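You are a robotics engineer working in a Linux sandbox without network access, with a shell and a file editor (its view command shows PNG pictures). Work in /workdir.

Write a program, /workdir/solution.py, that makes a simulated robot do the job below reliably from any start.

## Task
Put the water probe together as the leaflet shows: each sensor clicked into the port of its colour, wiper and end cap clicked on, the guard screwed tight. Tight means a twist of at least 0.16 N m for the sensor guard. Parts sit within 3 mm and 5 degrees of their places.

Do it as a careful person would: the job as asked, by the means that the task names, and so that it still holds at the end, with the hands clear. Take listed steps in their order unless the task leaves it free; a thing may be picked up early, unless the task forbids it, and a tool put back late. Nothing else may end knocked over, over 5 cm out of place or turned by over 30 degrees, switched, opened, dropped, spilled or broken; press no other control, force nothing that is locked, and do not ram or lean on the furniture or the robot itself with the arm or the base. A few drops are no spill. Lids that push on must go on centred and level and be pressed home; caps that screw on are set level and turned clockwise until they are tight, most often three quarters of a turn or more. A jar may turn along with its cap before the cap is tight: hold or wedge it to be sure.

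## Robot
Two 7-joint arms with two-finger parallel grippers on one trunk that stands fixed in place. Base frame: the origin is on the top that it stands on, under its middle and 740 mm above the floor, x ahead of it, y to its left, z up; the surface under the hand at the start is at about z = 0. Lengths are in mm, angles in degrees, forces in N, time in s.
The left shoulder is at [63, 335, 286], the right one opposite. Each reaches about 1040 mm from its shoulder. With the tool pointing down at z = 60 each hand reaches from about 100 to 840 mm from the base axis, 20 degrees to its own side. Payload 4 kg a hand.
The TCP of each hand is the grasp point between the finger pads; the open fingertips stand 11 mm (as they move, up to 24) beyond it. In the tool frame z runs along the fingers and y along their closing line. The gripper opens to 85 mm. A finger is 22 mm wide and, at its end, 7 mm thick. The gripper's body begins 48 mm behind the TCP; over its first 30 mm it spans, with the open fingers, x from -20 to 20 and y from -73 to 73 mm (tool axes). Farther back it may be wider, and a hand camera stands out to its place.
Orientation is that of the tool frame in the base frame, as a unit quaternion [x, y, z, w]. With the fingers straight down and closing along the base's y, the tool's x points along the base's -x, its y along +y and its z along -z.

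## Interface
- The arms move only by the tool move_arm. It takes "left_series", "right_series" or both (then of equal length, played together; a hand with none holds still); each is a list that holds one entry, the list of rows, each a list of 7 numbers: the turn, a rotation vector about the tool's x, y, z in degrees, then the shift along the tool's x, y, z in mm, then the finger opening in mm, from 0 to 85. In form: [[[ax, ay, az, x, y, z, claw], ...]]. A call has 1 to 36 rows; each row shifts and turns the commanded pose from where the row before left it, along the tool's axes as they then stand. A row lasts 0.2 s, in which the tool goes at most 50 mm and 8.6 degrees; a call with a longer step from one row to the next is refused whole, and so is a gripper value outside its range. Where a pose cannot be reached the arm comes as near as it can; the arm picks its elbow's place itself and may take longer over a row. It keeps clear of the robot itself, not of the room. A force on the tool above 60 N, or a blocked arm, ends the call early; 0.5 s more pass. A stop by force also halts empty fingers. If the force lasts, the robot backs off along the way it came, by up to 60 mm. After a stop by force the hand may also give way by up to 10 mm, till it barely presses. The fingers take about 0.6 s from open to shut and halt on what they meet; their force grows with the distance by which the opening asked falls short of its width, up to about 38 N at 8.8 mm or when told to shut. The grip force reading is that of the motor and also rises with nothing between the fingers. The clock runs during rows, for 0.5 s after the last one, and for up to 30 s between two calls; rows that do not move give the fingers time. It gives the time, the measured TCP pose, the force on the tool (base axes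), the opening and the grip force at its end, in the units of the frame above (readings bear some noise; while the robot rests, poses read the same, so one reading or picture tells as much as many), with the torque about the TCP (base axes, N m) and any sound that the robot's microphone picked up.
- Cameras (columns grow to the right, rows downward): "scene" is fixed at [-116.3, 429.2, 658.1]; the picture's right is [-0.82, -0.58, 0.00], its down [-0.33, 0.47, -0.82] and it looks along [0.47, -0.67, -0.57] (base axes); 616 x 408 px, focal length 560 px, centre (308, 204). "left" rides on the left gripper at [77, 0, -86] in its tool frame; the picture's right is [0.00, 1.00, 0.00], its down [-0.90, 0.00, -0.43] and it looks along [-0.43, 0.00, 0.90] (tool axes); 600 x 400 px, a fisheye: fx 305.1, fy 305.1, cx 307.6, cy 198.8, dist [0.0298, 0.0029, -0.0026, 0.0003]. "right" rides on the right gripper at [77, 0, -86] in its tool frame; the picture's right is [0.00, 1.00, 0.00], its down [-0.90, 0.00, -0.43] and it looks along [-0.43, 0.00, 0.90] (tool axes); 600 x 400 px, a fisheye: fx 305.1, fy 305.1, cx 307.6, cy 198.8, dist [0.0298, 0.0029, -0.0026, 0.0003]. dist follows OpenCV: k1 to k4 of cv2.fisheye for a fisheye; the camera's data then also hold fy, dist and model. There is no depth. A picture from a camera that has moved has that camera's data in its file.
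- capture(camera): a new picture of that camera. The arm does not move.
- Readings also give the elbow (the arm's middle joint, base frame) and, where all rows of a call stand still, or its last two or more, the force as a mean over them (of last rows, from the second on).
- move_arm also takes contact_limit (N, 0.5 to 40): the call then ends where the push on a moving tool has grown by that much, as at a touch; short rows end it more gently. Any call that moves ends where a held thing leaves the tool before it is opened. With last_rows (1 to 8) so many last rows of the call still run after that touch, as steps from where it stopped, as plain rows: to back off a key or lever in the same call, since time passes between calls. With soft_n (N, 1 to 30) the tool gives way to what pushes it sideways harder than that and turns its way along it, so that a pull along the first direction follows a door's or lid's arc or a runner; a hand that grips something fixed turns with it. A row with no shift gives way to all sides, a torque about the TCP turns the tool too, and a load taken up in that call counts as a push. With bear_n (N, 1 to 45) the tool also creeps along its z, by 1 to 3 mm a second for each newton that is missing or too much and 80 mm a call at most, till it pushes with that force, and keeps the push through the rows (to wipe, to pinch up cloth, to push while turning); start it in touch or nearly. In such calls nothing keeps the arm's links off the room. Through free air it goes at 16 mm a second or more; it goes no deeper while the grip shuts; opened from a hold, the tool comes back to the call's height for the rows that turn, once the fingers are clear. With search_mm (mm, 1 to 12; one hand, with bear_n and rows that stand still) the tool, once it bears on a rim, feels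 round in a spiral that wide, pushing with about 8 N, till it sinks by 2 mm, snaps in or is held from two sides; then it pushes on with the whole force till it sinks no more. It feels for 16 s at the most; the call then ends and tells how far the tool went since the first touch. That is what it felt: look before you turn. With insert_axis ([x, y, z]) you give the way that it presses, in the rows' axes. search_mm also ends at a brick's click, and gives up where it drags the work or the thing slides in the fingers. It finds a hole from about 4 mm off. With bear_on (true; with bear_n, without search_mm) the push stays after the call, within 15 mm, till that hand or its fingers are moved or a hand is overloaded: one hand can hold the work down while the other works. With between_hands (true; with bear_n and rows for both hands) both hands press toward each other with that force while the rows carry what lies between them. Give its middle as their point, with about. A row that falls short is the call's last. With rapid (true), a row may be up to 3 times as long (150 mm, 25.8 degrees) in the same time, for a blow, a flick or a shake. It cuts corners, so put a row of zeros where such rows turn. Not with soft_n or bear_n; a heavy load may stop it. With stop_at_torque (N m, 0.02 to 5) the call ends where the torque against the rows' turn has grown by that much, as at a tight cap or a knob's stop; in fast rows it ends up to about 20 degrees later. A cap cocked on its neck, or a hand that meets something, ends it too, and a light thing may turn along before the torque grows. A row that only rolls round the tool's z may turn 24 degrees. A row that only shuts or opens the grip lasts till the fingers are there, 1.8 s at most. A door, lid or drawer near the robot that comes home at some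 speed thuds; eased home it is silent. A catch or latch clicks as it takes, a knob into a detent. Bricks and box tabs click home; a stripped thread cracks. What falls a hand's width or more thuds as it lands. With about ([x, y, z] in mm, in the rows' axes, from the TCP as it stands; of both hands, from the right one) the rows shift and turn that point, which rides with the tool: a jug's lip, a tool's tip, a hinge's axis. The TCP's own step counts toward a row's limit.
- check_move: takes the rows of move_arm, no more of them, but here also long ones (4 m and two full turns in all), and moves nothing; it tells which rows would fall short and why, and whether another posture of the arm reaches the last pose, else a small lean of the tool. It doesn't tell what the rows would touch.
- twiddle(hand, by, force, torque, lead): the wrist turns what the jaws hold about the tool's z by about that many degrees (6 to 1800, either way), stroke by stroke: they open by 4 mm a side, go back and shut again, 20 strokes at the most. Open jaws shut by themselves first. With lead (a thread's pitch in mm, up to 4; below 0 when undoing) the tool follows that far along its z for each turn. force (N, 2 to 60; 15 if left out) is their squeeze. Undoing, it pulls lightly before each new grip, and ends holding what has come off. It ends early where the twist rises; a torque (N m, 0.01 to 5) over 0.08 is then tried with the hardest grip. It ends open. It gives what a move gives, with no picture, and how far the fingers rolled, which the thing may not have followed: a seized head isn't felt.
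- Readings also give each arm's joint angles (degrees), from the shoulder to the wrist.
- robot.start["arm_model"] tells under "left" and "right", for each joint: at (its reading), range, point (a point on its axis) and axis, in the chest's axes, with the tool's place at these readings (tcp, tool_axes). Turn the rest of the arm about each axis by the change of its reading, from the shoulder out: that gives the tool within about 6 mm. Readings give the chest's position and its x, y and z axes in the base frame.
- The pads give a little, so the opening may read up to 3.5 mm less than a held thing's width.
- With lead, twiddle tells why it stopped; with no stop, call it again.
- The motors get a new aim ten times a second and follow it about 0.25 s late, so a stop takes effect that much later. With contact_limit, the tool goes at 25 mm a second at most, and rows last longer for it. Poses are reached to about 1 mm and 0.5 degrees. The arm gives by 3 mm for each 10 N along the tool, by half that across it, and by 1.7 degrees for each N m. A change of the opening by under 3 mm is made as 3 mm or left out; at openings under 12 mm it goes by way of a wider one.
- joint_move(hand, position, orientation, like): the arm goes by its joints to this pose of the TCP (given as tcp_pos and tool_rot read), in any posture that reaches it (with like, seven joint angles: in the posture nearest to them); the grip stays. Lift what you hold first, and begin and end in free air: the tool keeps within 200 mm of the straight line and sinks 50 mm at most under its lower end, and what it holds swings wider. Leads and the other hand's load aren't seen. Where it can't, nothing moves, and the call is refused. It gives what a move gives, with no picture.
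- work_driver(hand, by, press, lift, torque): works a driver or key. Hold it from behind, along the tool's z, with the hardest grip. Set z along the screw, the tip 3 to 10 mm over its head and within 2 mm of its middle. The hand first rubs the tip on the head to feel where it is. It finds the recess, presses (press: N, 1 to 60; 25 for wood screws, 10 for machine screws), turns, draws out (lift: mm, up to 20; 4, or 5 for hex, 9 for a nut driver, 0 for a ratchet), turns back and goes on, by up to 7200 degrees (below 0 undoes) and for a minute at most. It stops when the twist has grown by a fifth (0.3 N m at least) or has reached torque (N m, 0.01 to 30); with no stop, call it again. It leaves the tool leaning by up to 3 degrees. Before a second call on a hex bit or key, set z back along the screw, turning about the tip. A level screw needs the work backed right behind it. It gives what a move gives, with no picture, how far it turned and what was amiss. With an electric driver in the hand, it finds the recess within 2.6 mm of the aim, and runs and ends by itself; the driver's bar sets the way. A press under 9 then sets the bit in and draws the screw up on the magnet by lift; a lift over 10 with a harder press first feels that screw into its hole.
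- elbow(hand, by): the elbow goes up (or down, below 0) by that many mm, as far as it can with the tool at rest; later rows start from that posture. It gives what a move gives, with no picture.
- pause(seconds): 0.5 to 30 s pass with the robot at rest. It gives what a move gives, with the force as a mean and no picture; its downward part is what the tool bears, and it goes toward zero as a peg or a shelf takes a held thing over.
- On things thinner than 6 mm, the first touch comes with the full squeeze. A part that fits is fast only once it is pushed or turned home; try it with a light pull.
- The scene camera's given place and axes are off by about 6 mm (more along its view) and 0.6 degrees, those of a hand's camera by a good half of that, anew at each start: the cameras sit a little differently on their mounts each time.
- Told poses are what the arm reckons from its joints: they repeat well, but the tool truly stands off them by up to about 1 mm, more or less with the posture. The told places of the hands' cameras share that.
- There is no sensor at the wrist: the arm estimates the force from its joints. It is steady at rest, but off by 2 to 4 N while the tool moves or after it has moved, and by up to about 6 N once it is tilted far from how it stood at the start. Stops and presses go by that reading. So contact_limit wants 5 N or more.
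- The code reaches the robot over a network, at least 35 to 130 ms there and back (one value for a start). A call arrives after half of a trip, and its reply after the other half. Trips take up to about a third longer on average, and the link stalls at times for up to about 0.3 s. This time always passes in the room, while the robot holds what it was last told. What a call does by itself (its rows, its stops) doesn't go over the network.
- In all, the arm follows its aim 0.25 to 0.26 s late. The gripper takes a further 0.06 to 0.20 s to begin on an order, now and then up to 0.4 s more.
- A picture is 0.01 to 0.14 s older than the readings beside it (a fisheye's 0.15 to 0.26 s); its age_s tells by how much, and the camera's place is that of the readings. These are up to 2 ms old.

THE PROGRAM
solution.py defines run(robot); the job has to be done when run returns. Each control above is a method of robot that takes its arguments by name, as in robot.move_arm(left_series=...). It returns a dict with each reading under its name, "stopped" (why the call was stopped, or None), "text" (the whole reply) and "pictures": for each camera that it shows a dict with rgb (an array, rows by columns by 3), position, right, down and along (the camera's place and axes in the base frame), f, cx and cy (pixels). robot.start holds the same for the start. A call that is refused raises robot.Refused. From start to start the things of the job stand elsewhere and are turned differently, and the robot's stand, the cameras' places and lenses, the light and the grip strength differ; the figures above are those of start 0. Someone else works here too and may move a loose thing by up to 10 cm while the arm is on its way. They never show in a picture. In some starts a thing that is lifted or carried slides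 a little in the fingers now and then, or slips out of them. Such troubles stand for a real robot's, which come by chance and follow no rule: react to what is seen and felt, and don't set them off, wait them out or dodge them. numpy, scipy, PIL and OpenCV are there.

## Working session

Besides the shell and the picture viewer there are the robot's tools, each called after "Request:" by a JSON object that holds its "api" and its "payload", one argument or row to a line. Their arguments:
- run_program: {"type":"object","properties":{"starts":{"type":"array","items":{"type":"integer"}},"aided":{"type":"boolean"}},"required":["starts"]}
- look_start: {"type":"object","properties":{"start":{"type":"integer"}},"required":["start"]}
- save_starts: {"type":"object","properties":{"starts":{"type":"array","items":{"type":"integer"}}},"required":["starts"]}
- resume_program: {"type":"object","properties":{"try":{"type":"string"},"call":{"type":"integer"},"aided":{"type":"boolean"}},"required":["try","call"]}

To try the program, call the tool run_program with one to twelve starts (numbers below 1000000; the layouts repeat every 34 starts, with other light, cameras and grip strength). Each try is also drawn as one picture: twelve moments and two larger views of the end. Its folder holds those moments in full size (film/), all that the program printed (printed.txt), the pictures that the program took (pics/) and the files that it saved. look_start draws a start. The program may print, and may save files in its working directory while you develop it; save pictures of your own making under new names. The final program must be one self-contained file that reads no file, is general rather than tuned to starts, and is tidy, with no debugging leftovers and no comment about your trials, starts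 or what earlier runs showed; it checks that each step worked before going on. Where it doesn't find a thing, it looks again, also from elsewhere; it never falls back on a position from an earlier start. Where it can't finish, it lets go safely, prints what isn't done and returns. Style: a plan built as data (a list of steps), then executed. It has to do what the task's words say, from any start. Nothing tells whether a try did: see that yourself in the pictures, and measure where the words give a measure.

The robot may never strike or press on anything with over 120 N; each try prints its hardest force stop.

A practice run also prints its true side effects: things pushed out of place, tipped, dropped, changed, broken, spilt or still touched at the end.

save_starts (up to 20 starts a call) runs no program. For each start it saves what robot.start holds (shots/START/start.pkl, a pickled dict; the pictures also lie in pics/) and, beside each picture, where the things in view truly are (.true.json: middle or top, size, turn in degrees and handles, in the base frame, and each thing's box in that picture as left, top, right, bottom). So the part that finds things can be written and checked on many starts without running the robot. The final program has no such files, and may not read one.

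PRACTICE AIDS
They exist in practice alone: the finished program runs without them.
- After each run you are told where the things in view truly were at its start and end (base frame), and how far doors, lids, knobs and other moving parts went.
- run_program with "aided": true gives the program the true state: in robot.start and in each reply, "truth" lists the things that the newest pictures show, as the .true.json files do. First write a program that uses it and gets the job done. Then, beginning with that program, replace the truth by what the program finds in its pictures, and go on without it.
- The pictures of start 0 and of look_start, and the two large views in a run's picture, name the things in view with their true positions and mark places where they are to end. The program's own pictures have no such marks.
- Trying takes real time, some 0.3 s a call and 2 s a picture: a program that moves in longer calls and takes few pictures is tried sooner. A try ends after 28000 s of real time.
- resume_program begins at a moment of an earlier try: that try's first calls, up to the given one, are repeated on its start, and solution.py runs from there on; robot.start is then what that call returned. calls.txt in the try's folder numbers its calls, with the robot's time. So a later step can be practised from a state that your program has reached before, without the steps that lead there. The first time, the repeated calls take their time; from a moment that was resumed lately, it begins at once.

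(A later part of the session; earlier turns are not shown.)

```bash
cd /workdir && ls runs/041_start50 | head -20; for r in 041_start50 041_start51 041_start47; do echo == $r; cat runs/$r/printed.txt | head -30; grep -n "^>>" runs/$r/log.txt | grep -v "fit[0-9]" | cut -c1-220 | sed -n 1,400p | grep -n -A22 "SETBACK" | head -60; done
```

```text
calls.txt
film
film.png
fits.pkl
log.txt
pics
printed.txt
solution.py
v001.pkl
v002.pkl
v003.pkl
v004.pkl
v005.pkl
v006.pkl
v007.pkl
v008.pkl
v009.pkl
v010.pkl
v011.pkl
v012.pkl
== 041_start50
Done: find the probe and its parts.
Done: click in the red and the blue sensor.
Setback, trying to click in the green and the yellow sensor: the part is not in the fingers.
Setback, trying to click in the green and the yellow sensor: the left arm was stopped: stopped (left hand): the held thing left the tool; the commanded pose is now the measured one.
Setback, trying to click in the green and the yellow sensor: the right arm was stopped: stopped (right hand): the held thing left the tool; the commanded pose is now the measured one.
Setback, trying to click in the green and the yellow sensor: there is no way to grip the yellow sensor.
Setback, trying to click in the green and the yellow sensor: there is no way to grip the yellow sensor.
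Setback, trying to click in the green and the yellow sensor: there is no way to grip the yellow sensor.
Setback, trying to click in the green and the yellow sensor: there is no way to grip the yellow sensor.
Setback, trying to click in the green and the yellow sensor: there is no way to grip the yellow sensor.
Not done: click in the green and the yellow sensor; click in the wiper; screw the guard tight; click on the end cap; take the hands clear.
30:211:>> SETBACK the part is not in the fingers [cpu 72]
31-212:>> TRACE  [cpu 72]
32-214:>> STEP click in the green and the yellow sensor [cpu 72]
33-336:>> grip cost 107.39 [cpu 120]
34-337:>> grip left 50 25.8 lean 70.0 -0.94 [-7.  0. 20.] [cpu 120]
35:354:>> SETBACK the left arm was stopped: stopped (left hand): the held thing left the tool; the commanded pose is now the measured one [cpu 122]
36-355:>> TRACE  [cpu 122]
37-357:>> STEP click in the green and the yellow sensor [cpu 122]
38-413:>> grip cost 50.19 [cpu 150]
39-425:>> grip cost 134.73 [cpu 156]
40-426:>> grip left 50 25.8 lean 80.0 -0.98 [-7. -0. 20.] [cpu 156]
41-459:>> lowered (0, 0) 10.95 foot off [-1.1  0.4] TRUE [259.0, 118.0, 115.0] tilt 2 yaw 57.0 [cpu 157]
42-473:>> lowered (2, 0) 13.23 foot off [0.8 0.1] TRUE [262.0, 118.0, 117.0] tilt 2 yaw 57.0 [cpu 158]
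43-487:>> lowered (-2, 0) 2.61 foot off [0.1 0.3] TRUE [258.0, 118.0, 106.0] tilt 2 yaw 57.0 [cpu 158]
44-499:>> touched 1.54 [cpu 159]
45-503:>> pressed True 45 0.24 TRUE [259.0, 118.0, 105.0] tilt 0 yaw 56.0 [cpu 159]
46-517:>> grip cost 53.46 [cpu 166]
47-518:>> grip right 50 25.8 lean 12.0 -0.21 [-7.  0. 14.] [cpu 166]
48:535:>> SETBACK the right arm was stopped: stopped (right hand): the held thing left the tool; the commanded pose is now the measured one [cpu 167]
49-536:>> TRACE  [cpu 167]
50-538:>> STEP click in the green and the yellow sensor [cpu 167]
51-596:>> grip cost inf [cpu 195]
52-597:>> grip cost inf [cpu 200]
53-604:>> drag 0.57 [-17.5 -30.3   0. ] TRUE [151.0, 220.0, 6.0] tilt 90 yaw 127.0 [cpu 206]
54-607:>> dragged TRUE [151.0, 220.0, 6.0] tilt 90 yaw 127.0 [cpu 206]
55-617:>> grip cost inf [cpu 212]
56-618:>> grip cost inf [cpu 216]
57-625:>> drag 0.77 [-17.5 -30.3   0. ] TRUE [151.0, 220.0, 6.0] tilt 90 yaw 127.0 [cpu 222]
58-628:>> dragged TRUE [149.0, 221.0, 6.0] tilt 90 yaw 127.0 [cpu 222]
59-638:>> grip cost inf [cpu 229]
60-639:>> grip cost inf [cpu 234]
61-646:>> drag 0.77 [-17.5 -30.3   0. ] TRUE [149.0, 221.0, 6.0] tilt 90 yaw 127.0 [cpu 240]
62-649:>> dragged TRUE [153.0, 215.0, 6.0] tilt 90 yaw -55.0 [cpu 240]
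63-660:>> grip cost inf [cpu 246]
64-661:>> grip cost inf [cpu 250]
65-668:>> drag 0.8 [-17.5 -30.3   0. ] TRUE [153.0, 214.0, 6.0] tilt 90 yaw -55.0 [cpu 256]
66-671:>> dragged TRUE [153.0, 213.0, 6.0] tilt 90 yaw -55.0 [cpu 256]
67-681:>> grip cost inf [cpu 262]
68-682:>> grip cost inf [cpu 267]
69-691:>> drag 0.91 [-17.5 -30.3   0. ] TRUE [153.0, 213.0, 6.0] tilt 90 yaw -55.0 [cpu 271]
70-694:>> dragged TRUE [153.0, 213.0, 6.0] tilt 90 yaw -56.0 [cpu 271]
71:695:>> SETBACK there is no way to grip the yellow sensor [cpu 271]
72-696:>> TRACE  [cpu 271]
73-698:>> STEP click in the green and the yellow sensor [cpu 271]
74-756:>> grip cost inf [cpu 297]
75-757:>> grip cost inf [cpu 302]
76-765:>> drag 0.86 [-17.5 -30.3   0. ] TRUE [153.0, 213.0, 6.0] tilt 90 yaw -56.0 [cpu 307]
77-768:>> dragged TRUE [153.0, 213.0, 6.0] tilt 90 yaw -56.0 [cpu 307]
78-779:>> grip cost inf [cpu 313]
79-780:>> grip cost inf [cpu 318]
80-787:>> drag 0.59 [-17.5 -30.3   0. ] TRUE [153.0, 213.0, 6.0] tilt 90 yaw -56.0 [cpu 324]
81-790:>> dragged TRUE [151.0, 214.0, 6.0] tilt 90 yaw 122.0 [cpu 324]
82-800:>> grip cost inf [cpu 329]
83-801:>> grip cost inf [cpu 334]
84-810:>> drag 1.01 [-17.5 -30.3   0. ] TRUE [151.0, 214.0, 6.0] tilt 90 yaw 122.0 [cpu 338]
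85-813:>> dragged TRUE [151.0, 214.0, 6.0] tilt 90 yaw 122.0 [cpu 338]
86-824:>> grip cost inf [cpu 344]
87-825:>> grip cost inf [cpu 349]
88-832:>> drag 0.81 [-17.5 -30.3   0. ] TRUE [151.0, 214.0, 6.0] tilt 90 yaw 122.0 [cpu 355]
89-835:>> dragged TRUE [151.0, 213.0, 6.0] tilt 90 yaw 122.0 [cpu 355]
== 041_start51
Done: find the probe and its parts.
Done: click in the red and the blue sensor.
Setback, trying to click in the green and the yellow sensor: the right arm was stopped: stopped (right hand): the held thing left the tool; the commanded pose is now the measured one.
Setback, trying to click in the green and the yellow sensor: there is no way to grip the yellow sensor.
Setback, trying to click in the green and the yellow sensor: there is no way to grip the yellow sensor.
Setback, trying to click in the green and the yellow sensor: there is no way to grip the yellow sensor.
Setback, trying to click in the green and the yellow sensor: there is no way to grip the yellow sensor.
Setback, trying to click in the green and the yellow sensor: there is no way to grip the yellow sensor.
Setback, trying to click in the green and the yellow sensor: there is no way to grip the yellow sensor.
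Setback, trying to click in the green and the yellow sensor: there is no way to grip the yellow sensor.
Not done: click in the green and the yellow sensor; click in the wiper; screw the guard tight; click on the end cap; take the hands clear.
35:268:>> SETBACK the right arm was stopped: stopped (right hand): the held thing left the tool; the commanded pose is now the measured one [cpu 79]
36-269:>> TRACE  [cpu 79]
37-271:>> STEP click in the green and the yellow sensor [cpu 79]
38-335:>> grip cost inf [cpu 106]
39-336:>> grip cost inf [cpu 111]
40-347:>> drag -4.52 [ 0. 35.  0.] TRUE [160.0, 336.0, 6.0] tilt 90 yaw -17.0 [cpu 122]
41-350:>> dragged TRUE [168.0, 343.0, 6.0] tilt 90 yaw 2.0 [cpu 122]
42-366:>> grip cost inf [cpu 127]
43-367:>> grip cost inf [cpu 131]
44-374:>> drag -4.95 [ 0. 35.  0.] TRUE [169.0, 343.0, 6.0] tilt 90 yaw 2.0 [cpu 140]
45-377:>> dragged TRUE [168.0, 343.0, 6.0] tilt 90 yaw 3.0 [cpu 140]
46-390:>> grip cost inf [cpu 145]
47-391:>> grip cost inf [cpu 148]
48-399:>> drag -4.61 [ 0. 35.  0.] TRUE [168.0, 343.0, 6.0] tilt 90 yaw 3.0 [cpu 157]
49-402:>> dragged TRUE [168.0, 343.0, 6.0] tilt 90 yaw 4.0 [cpu 157]
50-415:>> grip cost inf [cpu 162]
51-416:>> grip cost inf [cpu 166]
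52-424:>> drag -4.64 [ 0. 35.  0.] TRUE [168.0, 343.0, 6.0] tilt 90 yaw 4.0 [cpu 175]
53-427:>> dragged TRUE [170.0, 345.0, 6.0] tilt 90 yaw 8.0 [cpu 175]
54-440:>> grip cost inf [cpu 180]
55-441:>> grip cost inf [cpu 184]
56-448:>> drag -4.55 [ 0. 35.  0.] TRUE [170.0, 345.0, 6.0] tilt 90 yaw 8.0 [cpu 193]
57-451:>> dragged TRUE [170.0, 345.0, 6.0] tilt 90 yaw 8.0 [cpu 193]
58:452:>> SETBACK there is no way to grip the yellow sensor [cpu 193]
59-453:>> TRACE  [cpu 193]
60-455:>> STEP click in the green and the yellow sensor [cpu 193]
61-517:>> grip cost inf [cpu 220]
62-518:>> grip cost inf [cpu 224]
63-525:>> drag -5.13 [ 0. 35.  0.] TRUE [170.0, 345.0, 6.0] tilt 90 yaw 8.0 [cpu 234]
64-528:>> dragged TRUE [170.0, 345.0, 6.0] tilt 90 yaw 8.0 [cpu 234]
65-540:>> grip cost inf [cpu 239]
66-541:>> grip cost inf [cpu 243]
67-548:>> drag -4.67 [ 0. 35.  0.] TRUE [170.0, 345.0, 6.0] tilt 90 yaw 8.0 [cpu 253]
68-551:>> dragged TRUE [170.0, 345.0, 6.0] tilt 90 yaw 8.0 [cpu 253]
69-563:>> grip cost inf [cpu 258]
70-564:>> grip cost inf [cpu 261]
71-574:>> drag -4.47 [ 0. 35.  0.] TRUE [170.0, 345.0, 6.0] tilt 90 yaw 8.0 [cpu 271]
72-577:>> dragged TRUE [170.0, 345.0, 6.0] tilt 90 yaw 8.0 [cpu 271]
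73-589:>> grip cost inf [cpu 276]
74-590:>> grip cost inf [cpu 279]
75-597:>> drag -4.44 [ 0. 35.  0.] TRUE [170.0, 345.0, 6.0] tilt 90 yaw 8.0 [cpu 289]
76-600:>> dragged TRUE [170.0, 345.0, 6.0] tilt 90 yaw 8.0 [cpu 289]
77-612:>> grip cost inf [cpu 293]
78-613:>> grip cost inf [cpu 297]
79-620:>> drag -4.4 [ 0. 35.  0.] TRUE [170.0, 345.0, 6.0] tilt 90 yaw 8.0 [cpu 306]
80-623:>> dragged TRUE [170.0, 345.0, 6.0] tilt 90 yaw 8.0 [cpu 306]
81:624:>> SETBACK there is no way to grip the yellow sensor [cpu 306]
82-625:>> TRACE  [cpu 306]
83-627:>> STEP click in the green and the yellow sensor [cpu 306]
84-689:>> grip cost inf [cpu 332]
85-690:>> grip cost inf [cpu 336]
86-697:>> drag -4.22 [ 0. 35.  0.] TRUE [170.0, 345.0, 6.0] tilt 90 yaw 8.0 [cpu 345]
87-700:>> dragged TRUE [170.0, 345.0, 6.0] tilt 90 yaw 8.0 [cpu 345]
88-712:>> grip cost inf [cpu 349]
89-713:>> grip cost inf [cpu 353]
90-720:>> drag -4.44 [ 0. 35.  0.] TRUE [170.0, 345.0, 6.0] tilt 90 yaw 8.0 [cpu 362]
91-723:>> dragged TRUE [169.0, 345.0, 6.0] tilt 90 yaw 8.0 [cpu 362]
92-735:>> grip cost inf [cpu 367]
93-736:>> grip cost inf [cpu 370]
94-743:>> drag -4.29 [ 0. 35.  0.] TRUE [169.0, 345.0, 6.0] tilt 90 yaw 8.0 [cpu 380]
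== 041_start47
Done: find the probe and its parts.
Done: click in the red and the blue sensor.
FORCED DROP yellow sensor [217. 225. 159.] TRUE [221.0, 224.0, 56.0] tilt 0 yaw -101.0
Setback, trying to click in the green and the yellow sensor: the part is not in the fingers.
Setback, trying to click in the green and the yellow sensor: the yellow sensor is nowhere to be seen.
Setback, trying to click in the green and the yellow sensor: the yellow sensor is nowhere to be seen.
Setback, trying to click in the green and the yellow sensor: the yellow sensor is nowhere to be seen.
Setback, trying to click in the green and the yellow sensor: the yellow sensor is nowhere to be seen.
Setback, trying to click in the green and the yellow sensor: the yellow sensor is nowhere to be seen.
Setback, trying to click in the green and the yellow sensor: the yellow sensor is nowhere to be seen.
Setback, trying to click in the green and the yellow sensor: the yellow sensor is nowhere to be seen.
Not done: click in the green and the yellow sensor; click in the wiper; screw the guard tight; click on the end cap; take the hands clear.
36:277:>> SETBACK the part is not in the fingers [cpu 80]
37-278:>> TRACE  [cpu 80]
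38-280:>> STEP click in the green and the yellow sensor [cpu 80]
39:460:>> SETBACK the yellow sensor is nowhere to be seen [cpu 143]
40-461:>> TRACE  [cpu 143]
41-464:>> STEP click in the green and the yellow sensor [cpu 143]
42:661:>> SETBACK the yellow sensor is nowhere to be seen [cpu 211]
43-662:>> TRACE  [cpu 211]
44-665:>> STEP click in the green and the yellow sensor [cpu 211]
45:868:>> SETBACK the yellow sensor is nowhere to be seen [cpu 287]
46-869:>> TRACE  [cpu 287]
47-872:>> STEP click in the green and the yellow sensor [cpu 287]
48:1078:>> SETBACK the yellow sensor is nowhere to be seen [cpu 360]
49-1079:>> TRACE  [cpu 360]
50-1082:>> STEP click in the green and the yellow sensor [cpu 360]
51:1273:>> SETBACK the yellow sensor is nowhere to be seen [cpu 421]
52-1274:>> TRACE  [cpu 421]
53-1277:>> STEP click in the green and the yellow sensor [cpu 421]
54:1473:>> SETBACK the yellow sensor is nowhere to be seen [cpu 479]
55-1474:>> TRACE  [cpu 479]
56-1477:>> STEP click in the green and the yellow sensor [cpu 479]
57:1657:>> SETBACK the yellow sensor is nowhere to be seen [cpu 534]
58-1658:>> TRACE  [cpu 534]
```

```bash
cd /workdir && sed -n 515,540p runs/041_start50/log.txt | cut -c1-260; echo; sed -n 245,270p runs/041_start51/log.txt | cut -c1-260; echo;  sed -n 335,356p runs/041_start50/log.txt | cut -c1-260; sed -n 190,212p runs/041_start50/log.txt | cut -c1-260
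```

```text
  view 79 (call 309)
>> fit163 rest yellow sensor s=0.50 c[212.2 234.6  43.5] tilt 0.0 head 52.0 foot moved [1.1 0.2 0. ] err [ 0.2 -0.4 -0.5] T0/-90 v[78, 79]
>> grip cost 53.46 [cpu 166]
>> grip right 50 25.8 lean 12.0 -0.21 [-7.  0. 14.] [cpu 166]
  #310 679s r joint  p[326.8 117.8 214.7] z[-0.38, 0.14, -0.91] F[ 2.5  0.1 -2.5] w85.1 g0.0 q[ 60  40  25  73 144 -85  34] dq 1  
  view 80 (call 311)
>> fit164 probe  s=0.50 c[271.5 130.6  83.2] tilt 0.0 head -0.3 foot moved [-0.9  0.8  0. ] err [-0.5  0.6 -0.3] T0/-91 v[80]
  #312 681s r move_  p[326.9 117.8 214.7] z[-0.38, 0.14, -0.91] F[ 2.3 -0.2 -2.1] w25.5 g0.0 q[ 60  40  25  73 144 -85  34]   
  #313 683s r joint  p[235.3 194.3 183.2] z[-0.08, 0.18, -0.98] F[ 1.6 -0.1 -1. ] w25.5 g0.1 q[ 85  36  31  86 149 -59  39] dq 1  
  #314 685s r joint  p[212.2 213.2 126.5] z[-0.0, 0.21, -0.98] F[ 1.6  1.1 -1.6] w25.5 g0.1 q[ 91  40  31  92 147 -46  44] dq 1  
  view 81 (call 315)
>> fit165 rest yellow sensor s=0.59 c[211.8 235.8  43.5] tilt 0.0 head 76.2 foot moved [-0.4  1.1  0. ] err [-0.2  0.8 -0.5] T0/-90 v[81]
  #316 687s r move_ {'contact_limit': 6} p[212.1 221.6  93.2] z[0.0, 0.21, -0.98] F[ 0.3  0.7 -1.3] w25.5 g0.1 q[ 90  43  29  91 144 -43  45]   
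  view 82 (call 317)
>> fit166 rest yellow sensor s=0.55 c[212.2 234.9  43.5] tilt 0.0 head -100.5 foot moved [ 0.5 -0.8 -0. ] err [ 0.2 -0.1 -0.5] T0/-90 v[82]
  #318 689s r move_ {'contact_limit': 6} p[212.5 224.7  72.1] z[-0.0, 0.21, -0.98] F[-0.4 -0.7 -1.7] w25.5 g0.0 q[ 89  45  28  92 143 -41  46]   
  #319 690s r move_  p[212.2 224.8  72.4] z[-0.0, 0.21, -0.98] F[-0.7 -0.3 -1.5] w12.3 g32.4 q[ 89  45  28  92 143 -41  46]   
  #320 692s r move_  p[212.3 224.5 117.9] z[-0.0, 0.21, -0.98] F[ 1.6 -0.3 -1.2] w12.3 g32.7 q[ 91  41  30  90 146 -47  43]   
  #321 695s r joint  p[249.9 212.8 144. ] z[0.23, 0.48, -0.85] F[ 1.3  1.7 -1.6] w12.3 g32.4 q[ 85  31  17 111 150  -9  16] dq 6  
  #322 697s r joint  p[243.9 204.5 189.7] z[0.28, 0.67, -0.69] F[ 0.8  1.  -0.8] w0.0 g26.5 q[ 72  24  -1 123 161  14  -9] dq 15 stopped (right hand): the held thing left the tool; the commanded pose is now the measured one {'heard': 'thud'}
>> SETBACK the right arm was stopped: stopped (right hand): the held thing left the tool; the commanded pose is now the measured one [cpu 167]
>> TRACE  [cpu 167]
  #323 699s r move_  p[243.8 205.2 243.7] z[0.28, 0.67, -0.69] F[ 0.9 -0.2 -1. ] w0.0 g26.6 q[ 82  18  10 119 160   3  -8]   
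>> STEP click in the green and the yellow sensor [cpu 167]
  #324 701s l move_  p[199.9 600.  400. ] z[0.0, -0.0, -1.0] F[ 0.2 -2.4 -0.1] w85.1 g0.2 q[-118    0  -54   90    0   91  -26]   
  #325 704s r joint  p[345.2  71.8 217.3] z[0.56, 0.45, -0.69] F[-0.3  0.7 -0.7] w0.0 g26.3 q[ 67  15   1 131 114  21  -8] dq 3  

  #163 328s r joint  p[236.9 279.2 144.5] z[-0.11, 0.43, -0.9] F[-1.3 -2.2 -1.5] w85.0 g0.1 q[ 40  49 -48  86  34  36  46] dq 1  
  #164 330s r joint  p[232.3 277.4 129.1] z[-0.06, 0.5, -0.87] F[-1.6  0.4  0. ] w85.0 g0.1 q[ 40  49 -47  94  46  27  47] dq 1  
  view 39 (call 165)
>> fit52 rest yellow sensor s=0.55 c[211.6 336.   43.6] tilt 0.0 head -140.9 foot moved [-0.6  0.   0.1] err [-0.4  1.  -0.4] T0/-90 v[38, 39]
>> grip cost 82.33 [cpu 78]
>> grip right 50 25.8 lean 0.0 -0.0 [-4. -0. 18.] [cpu 78]
  #166 337s r joint  p[236.1 247.3 181. ] z[-0.06, 0.5, -0.87] F[-1.   0.4 -1.7] w85.0 g0.0 q[ 33  44 -55  96  43  32  49] dq 1  
  #167 339s r joint  p[285.2 155.1 203.2] z[-0.04, 0.54, -0.84] F[-2.6  0.  -0.6] w85.0 g0.1 q[  8  49 -78 108  61  38  45] dq 2  
  view 40 (call 168)
>> fit53 probe  s=0.52 c[272.2 230.2  83.1] tilt 0.0 head 0.6 foot moved [-1.5 -0.5  0. ] err [ 0.2  0.2 -0.4] T0/-90 v[40]
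  #169 341s r move_  p[285.1 155.4 202.8] z[-0.04, 0.54, -0.84] F[-2.8 -0.1 -0.5] w25.7 g0.1 q[  8  49 -78 107  60  38  45]   
  #170 344s r joint  p[256.2 228.7 215.3] z[-0.08, 0.12, -0.99] F[-0.8 -1.2 -0.4] w25.7 g0.1 q[ 46  47 -46  67  28  72   5] dq 2  
  #171 346s r joint  p[243.  265.  176.1] z[-0.08, 0.01, -1.0] F[-1.4 -1.3 -1.4] w25.7 g0.1 q[ 59  53 -31  53  20  80 -17] dq 1  
  #172 348s r joint  p[214.5 337.5 132.6] z[0.0, 0.0, -1.0] F[-0.7 -0.8 -0.8] w25.7 g0.1 q[ 79  62   7  35  -6  83 -45] dq 1  
  view 41 (call 173)
>> fit54 rest yellow sensor s=0.59 c[212.5 335.5  43.5] tilt 0.0 head -122.1 foot moved [ 0.9 -0.5  0. ] err [ 0.5  0.5 -0.5] T0/-90 v[41]
  #174 350s r move_ {'contact_limit': 6} p[216.3 337.6  99.9] z[0.0, 0.0, -1.0] F[-0.5 -0.6  0.2] w25.7 g0.0 q[ 79  64   7  38  -6  79 -44]   
  view 42 (call 175)
>> fit55 rest yellow sensor s=0.59 c[212.6 335.6  43.5] tilt 0.0 head -62.1 foot moved [ 0.2  0.1 -0. ] err [ 0.6  0.6 -0.5] T0/-90 v[42]
  #176 352s r move_ {'contact_limit': 6} p[216.2 338.   77.5] z[0.0, 0.0, -1.0] F[-0.5 -0.9  1. ] w25.7 g0.0 q[ 79  65   6  39  -6  76 -44]   
  #177 354s r move_  p[216.  338.   78.6] z[0.0, 0.0, -1.0] F[-0.5 -0.8  0.2] w12.5 g30.9 q[ 79  65   6  39  -6  76 -44]   
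  #178 355s r move_  p[216.4 337.8 123.6] z[0.0, 0.0, -1.0] F[-1.3  0.5 -1.7] w12.5 g30.9 q[ 78  63   6  35  -6  82 -45]   
  #179 357s r joint  p[236.2 325.  139.6] z[-0.05, 0.02, -1.0] F[ 1.4  0.5 -0.1] w0.0 g24.7 q[ 74  60   3  38  -6  82 -35] dq 12 stopped (right hand): the held thing left the tool; the commanded pose is now the measured one 
>> SETBACK the right arm was stopped: stopped (right hand): the held thing left the tool; the commanded pose is now the measured one [cpu 79]
>> TRACE  [cpu 79]
  #180 358s r move_  p[232.8 325.4 193.3] z[-0.05, 0.01, -1.0] F[-0.5 -0.4 -1.1] w0.0 g25.0 q[ 74  60   3  29  -6  91 -36]   

>> fit100 rest green sensor s=0.50 c[287.5 675.5   5.9] tilt 90.2 head -13.0 foot moved [-0.   0.  -0.1] err [ 0.5 -0.5 -0.1] T90/77 v[57, 58]
>> grip cost 107.39 [cpu 120]
>> grip left 50 25.8 lean 70.0 -0.94 [-7.  0. 20.] [cpu 120]
  #205 452s l joint  p[300.4 368.4  98.5] z[-0.21, -0.31, -0.92] F[ 1.4  0.  -0.1] w85.1 g0.1 q[  8  32  44 127 -34  58 -39] dq 1  
  #206 455s l joint  p[288.1 129.4 225.5] z[-0.18, -0.0, -0.98] F[ 0.3 -0.3 -1.5] w85.1 g0.1 q[ 48  11  16 112  -9  67 -28] dq 0  
  view 59 (call 207)
>> fit101 probe  s=0.55 c[272.1 129.9  83.2] tilt 0.0 head 0.9 foot moved [ 0.1 -0.2  0. ] err [ 0.1 -0.1 -0.3] T0/-90 v[59]
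  #208 457s l move_  p[288.4 129.7 225.5] z[-0.18, -0.0, -0.98] F[ 0.3 -0.3 -1.3] w25.5 g0.1 q[ 48  11  16 112 -10  67 -28]   
  #209 460s l joint  p[286.1 386.4 146.4] z[-0.4, -0.16, -0.9] F[ 0.7 -1.9  0.3] w25.5 g0.1 q[ 10  27  36 118 -14  67 -64] dq 1  
  #210 463s l joint  p[321.7 668.1  78.6] z[-0.34, 0.08, -0.94] F[ 0.2 -2.9  0.2] w25.5 g0.0 q[ -16   46   41   99  -13   54 -109] dq 1  
  view 60 (call 211)
>> fit102 rest green sensor s=0.53 c[287.3 675.7   6. ] tilt 90.2 head -12.9 foot moved [-0.3  0.1  0. ] err [ 0.3 -0.3 -0. ] T90/77 v[60]
  #212 465s l move_ {'contact_limit': 6} p[310.3 670.   47.7] z[-0.34, 0.08, -0.94] F[ 1.2 -0.5  0.2] w25.5 g0.0 q[ -17   49   40  101  -14   49 -108]   
  view 61 (call 213)
>> fit103 rest green sensor s=0.52 c[287.2 675.6   6. ] tilt 90.2 head -13.0 foot moved [-0.1 -0.1  0. ] err [ 0.2 -0.4 -0. ] T90/77 v[61]
  #214 467s l move_ {'contact_limit': 6} p[303.2 672.5  27.1] z[-0.34, 0.08, -0.94] F[ 1.5 -0.4  0.1] w25.5 g0.0 q[ -18   51   39  102  -16   46 -108]   
  #215 468s l move_  p[303.5 672.2  27. ] z[-0.34, 0.08, -0.94] F[ 1.3 -0.7  0.3] w12.3 g33.0 q[ -18   51   39  102  -16   46 -108]   
  #216 470s l move_  p[303.1 672.4  72.8] z[-0.34, 0.08, -0.94] F[ 1.2 -1.7 -1.2] w12.3 g33.4 q[ -16   46   42  101  -13   52 -108]   
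  #217 473s l joint  p[292.9 556.9 113. ] z[-0.45, 0.18, -0.87] F[-0.3 -2.  -0.7] w0.0 g26.2 q[  3  37  40 113   1  54 -76] dq 0 stopped (left hand): the held thing left the tool; the commanded pose is now the measured one 
>> SETBACK the left arm was stopped: stopped (left hand): the held thing left the tool; the commanded pose is now the measured one [cpu 122]
>> TRACE  [cpu 122]
  #218 475s l move_  p[292.1 557.4 168.6] z[-0.45, 0.18, -0.87] F[ 0.8 -1.8 -0.1] w0.0 g26.3 q[  5  31  43 110   4  62 -76]   
  view 32 (call 121)
>> fit44 rest green sensor s=0.54 c[212.1 325.4  44. ] tilt 0.0 head 109.3 foot moved [0.8 1.4 0. ] err [0.1 0.4 0. ] T0/-90 v[31, 32]
>> grip cost 40.63 [cpu 71]
>> grip left 50 25.8 lean 24.0 -0.41 [-4. -0. 14.] [cpu 71]
  #122 262s l move_  p[200.1 599.5 399.2] z[-0.0, 0.0, -1.0] F[ 0.9 -0.9 -1.3] w85.1 g0.0 q[-14  -4  46  92   3  91 -30]   
  #123 264s r joint  p[313.2 222.1 203.7] z[0.17, 0.43, -0.88] F[ 1.4  1.  -0.9] w85.1 g0.1 q[ 40  34 -38  94  38  34  50] dq 0  
  #124 268s r joint  p[ 227.  -182.3  223.2] z[-0.43, 0.06, -0.9] F[ 0.8  0.7 -0.4] w85.1 g0.1 q[  6  13 -21 117 -10  73  32] dq 2  
  #125 270s r joint  p[ 199.3 -409.7  399.6] z[0.0, 0.0, -1.0] F[ 1.2  1.3 -1.1] w85.1 g0.0 q[-15 -22   8 106   3  96  22] dq 0  
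  #126 273s l joint  p[287.8 130.  225.5] z[-0.18, 0.0, -0.98] F[ 1.5 -1.5 -0.9] w85.1 g0.1 q[ 32  11  -3 111  -6  66 -33] dq 3  
  view 33 (call 127)
>> fit45 probe  s=0.53 c[272.5 129.9  83.2] tilt 0.0 head 0.7 foot moved [ 0.4 -0.2  0. ] err [ 0.5 -0.1 -0.3] T0/-90 v[33]
  #128 275s l move_  p[288.2 130.5 225.5] z[-0.18, -0.0, -0.98] F[ 1.7 -1.4 -0.7] w25.5 g0.2 q[ 32  11  -3 111  -6  66 -33]   
  #129 278s l joint  p[243.3 325.1 121.7] z[-0.41, 0.0, -0.91] F[ 2.  -2.  -0.3] w25.5 g0.0 q[-23  25 -31 128  12  55 -17] dq 1  
  view 34 (call 130)
>> fit46 rest green sensor s=0.65 c[211.6 324.3  44. ] tilt 0.0 head -66.6 foot moved [-0.5 -1.   0. ] err [-0.4 -0.7  0. ] T0/-90 v[34]
  #131 280s l move_ {'contact_limit': 6} p[229.5 324.5  90.9] z[-0.4, -0.0, -0.92] F[ 1.3 -1.1  1.4] w25.5 g0.0 q[-21  29 -29 132  14  47 -20]   
  view 35 (call 132)
>> fit47 rest green sensor s=0.65 c[211.9 324.4  44. ] tilt 0.0 head 108.8 foot moved [ 0.4  0.1 -0. ] err [-0.1 -0.6 -0. ] T0/-90 v[35]
  #133 282s l move_ {'contact_limit': 6} p[221.8 324.8  70.7] z[-0.4, -0.0, -0.92] F[ 0.8 -0.8  0.3] w25.5 g0.0 q[-20  32 -27 135  17  42 -22]   
  #134 284s l move_  p[221.7 324.9  70.6] z[-0.41, -0.01, -0.91] F[ 0.3 -0.4  0.5] w12.3 g32.7 q[-20  32 -27 135  16  42 -21]   
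  #135 285s l move_  p[221.3 323.9 116.1] z[-0.41, -0.01, -0.91] F[ 1.4 -0.3 -1.1] w0.0 g23.3 q[-24  24 -31 132  11  52 -16]  stopped in row 4 (left hand): the held thing left the tool; the commanded pose is now the measured one 
>> SETBACK the part is not in the fingers [cpu 72]
>> TRACE  [cpu 72]
```

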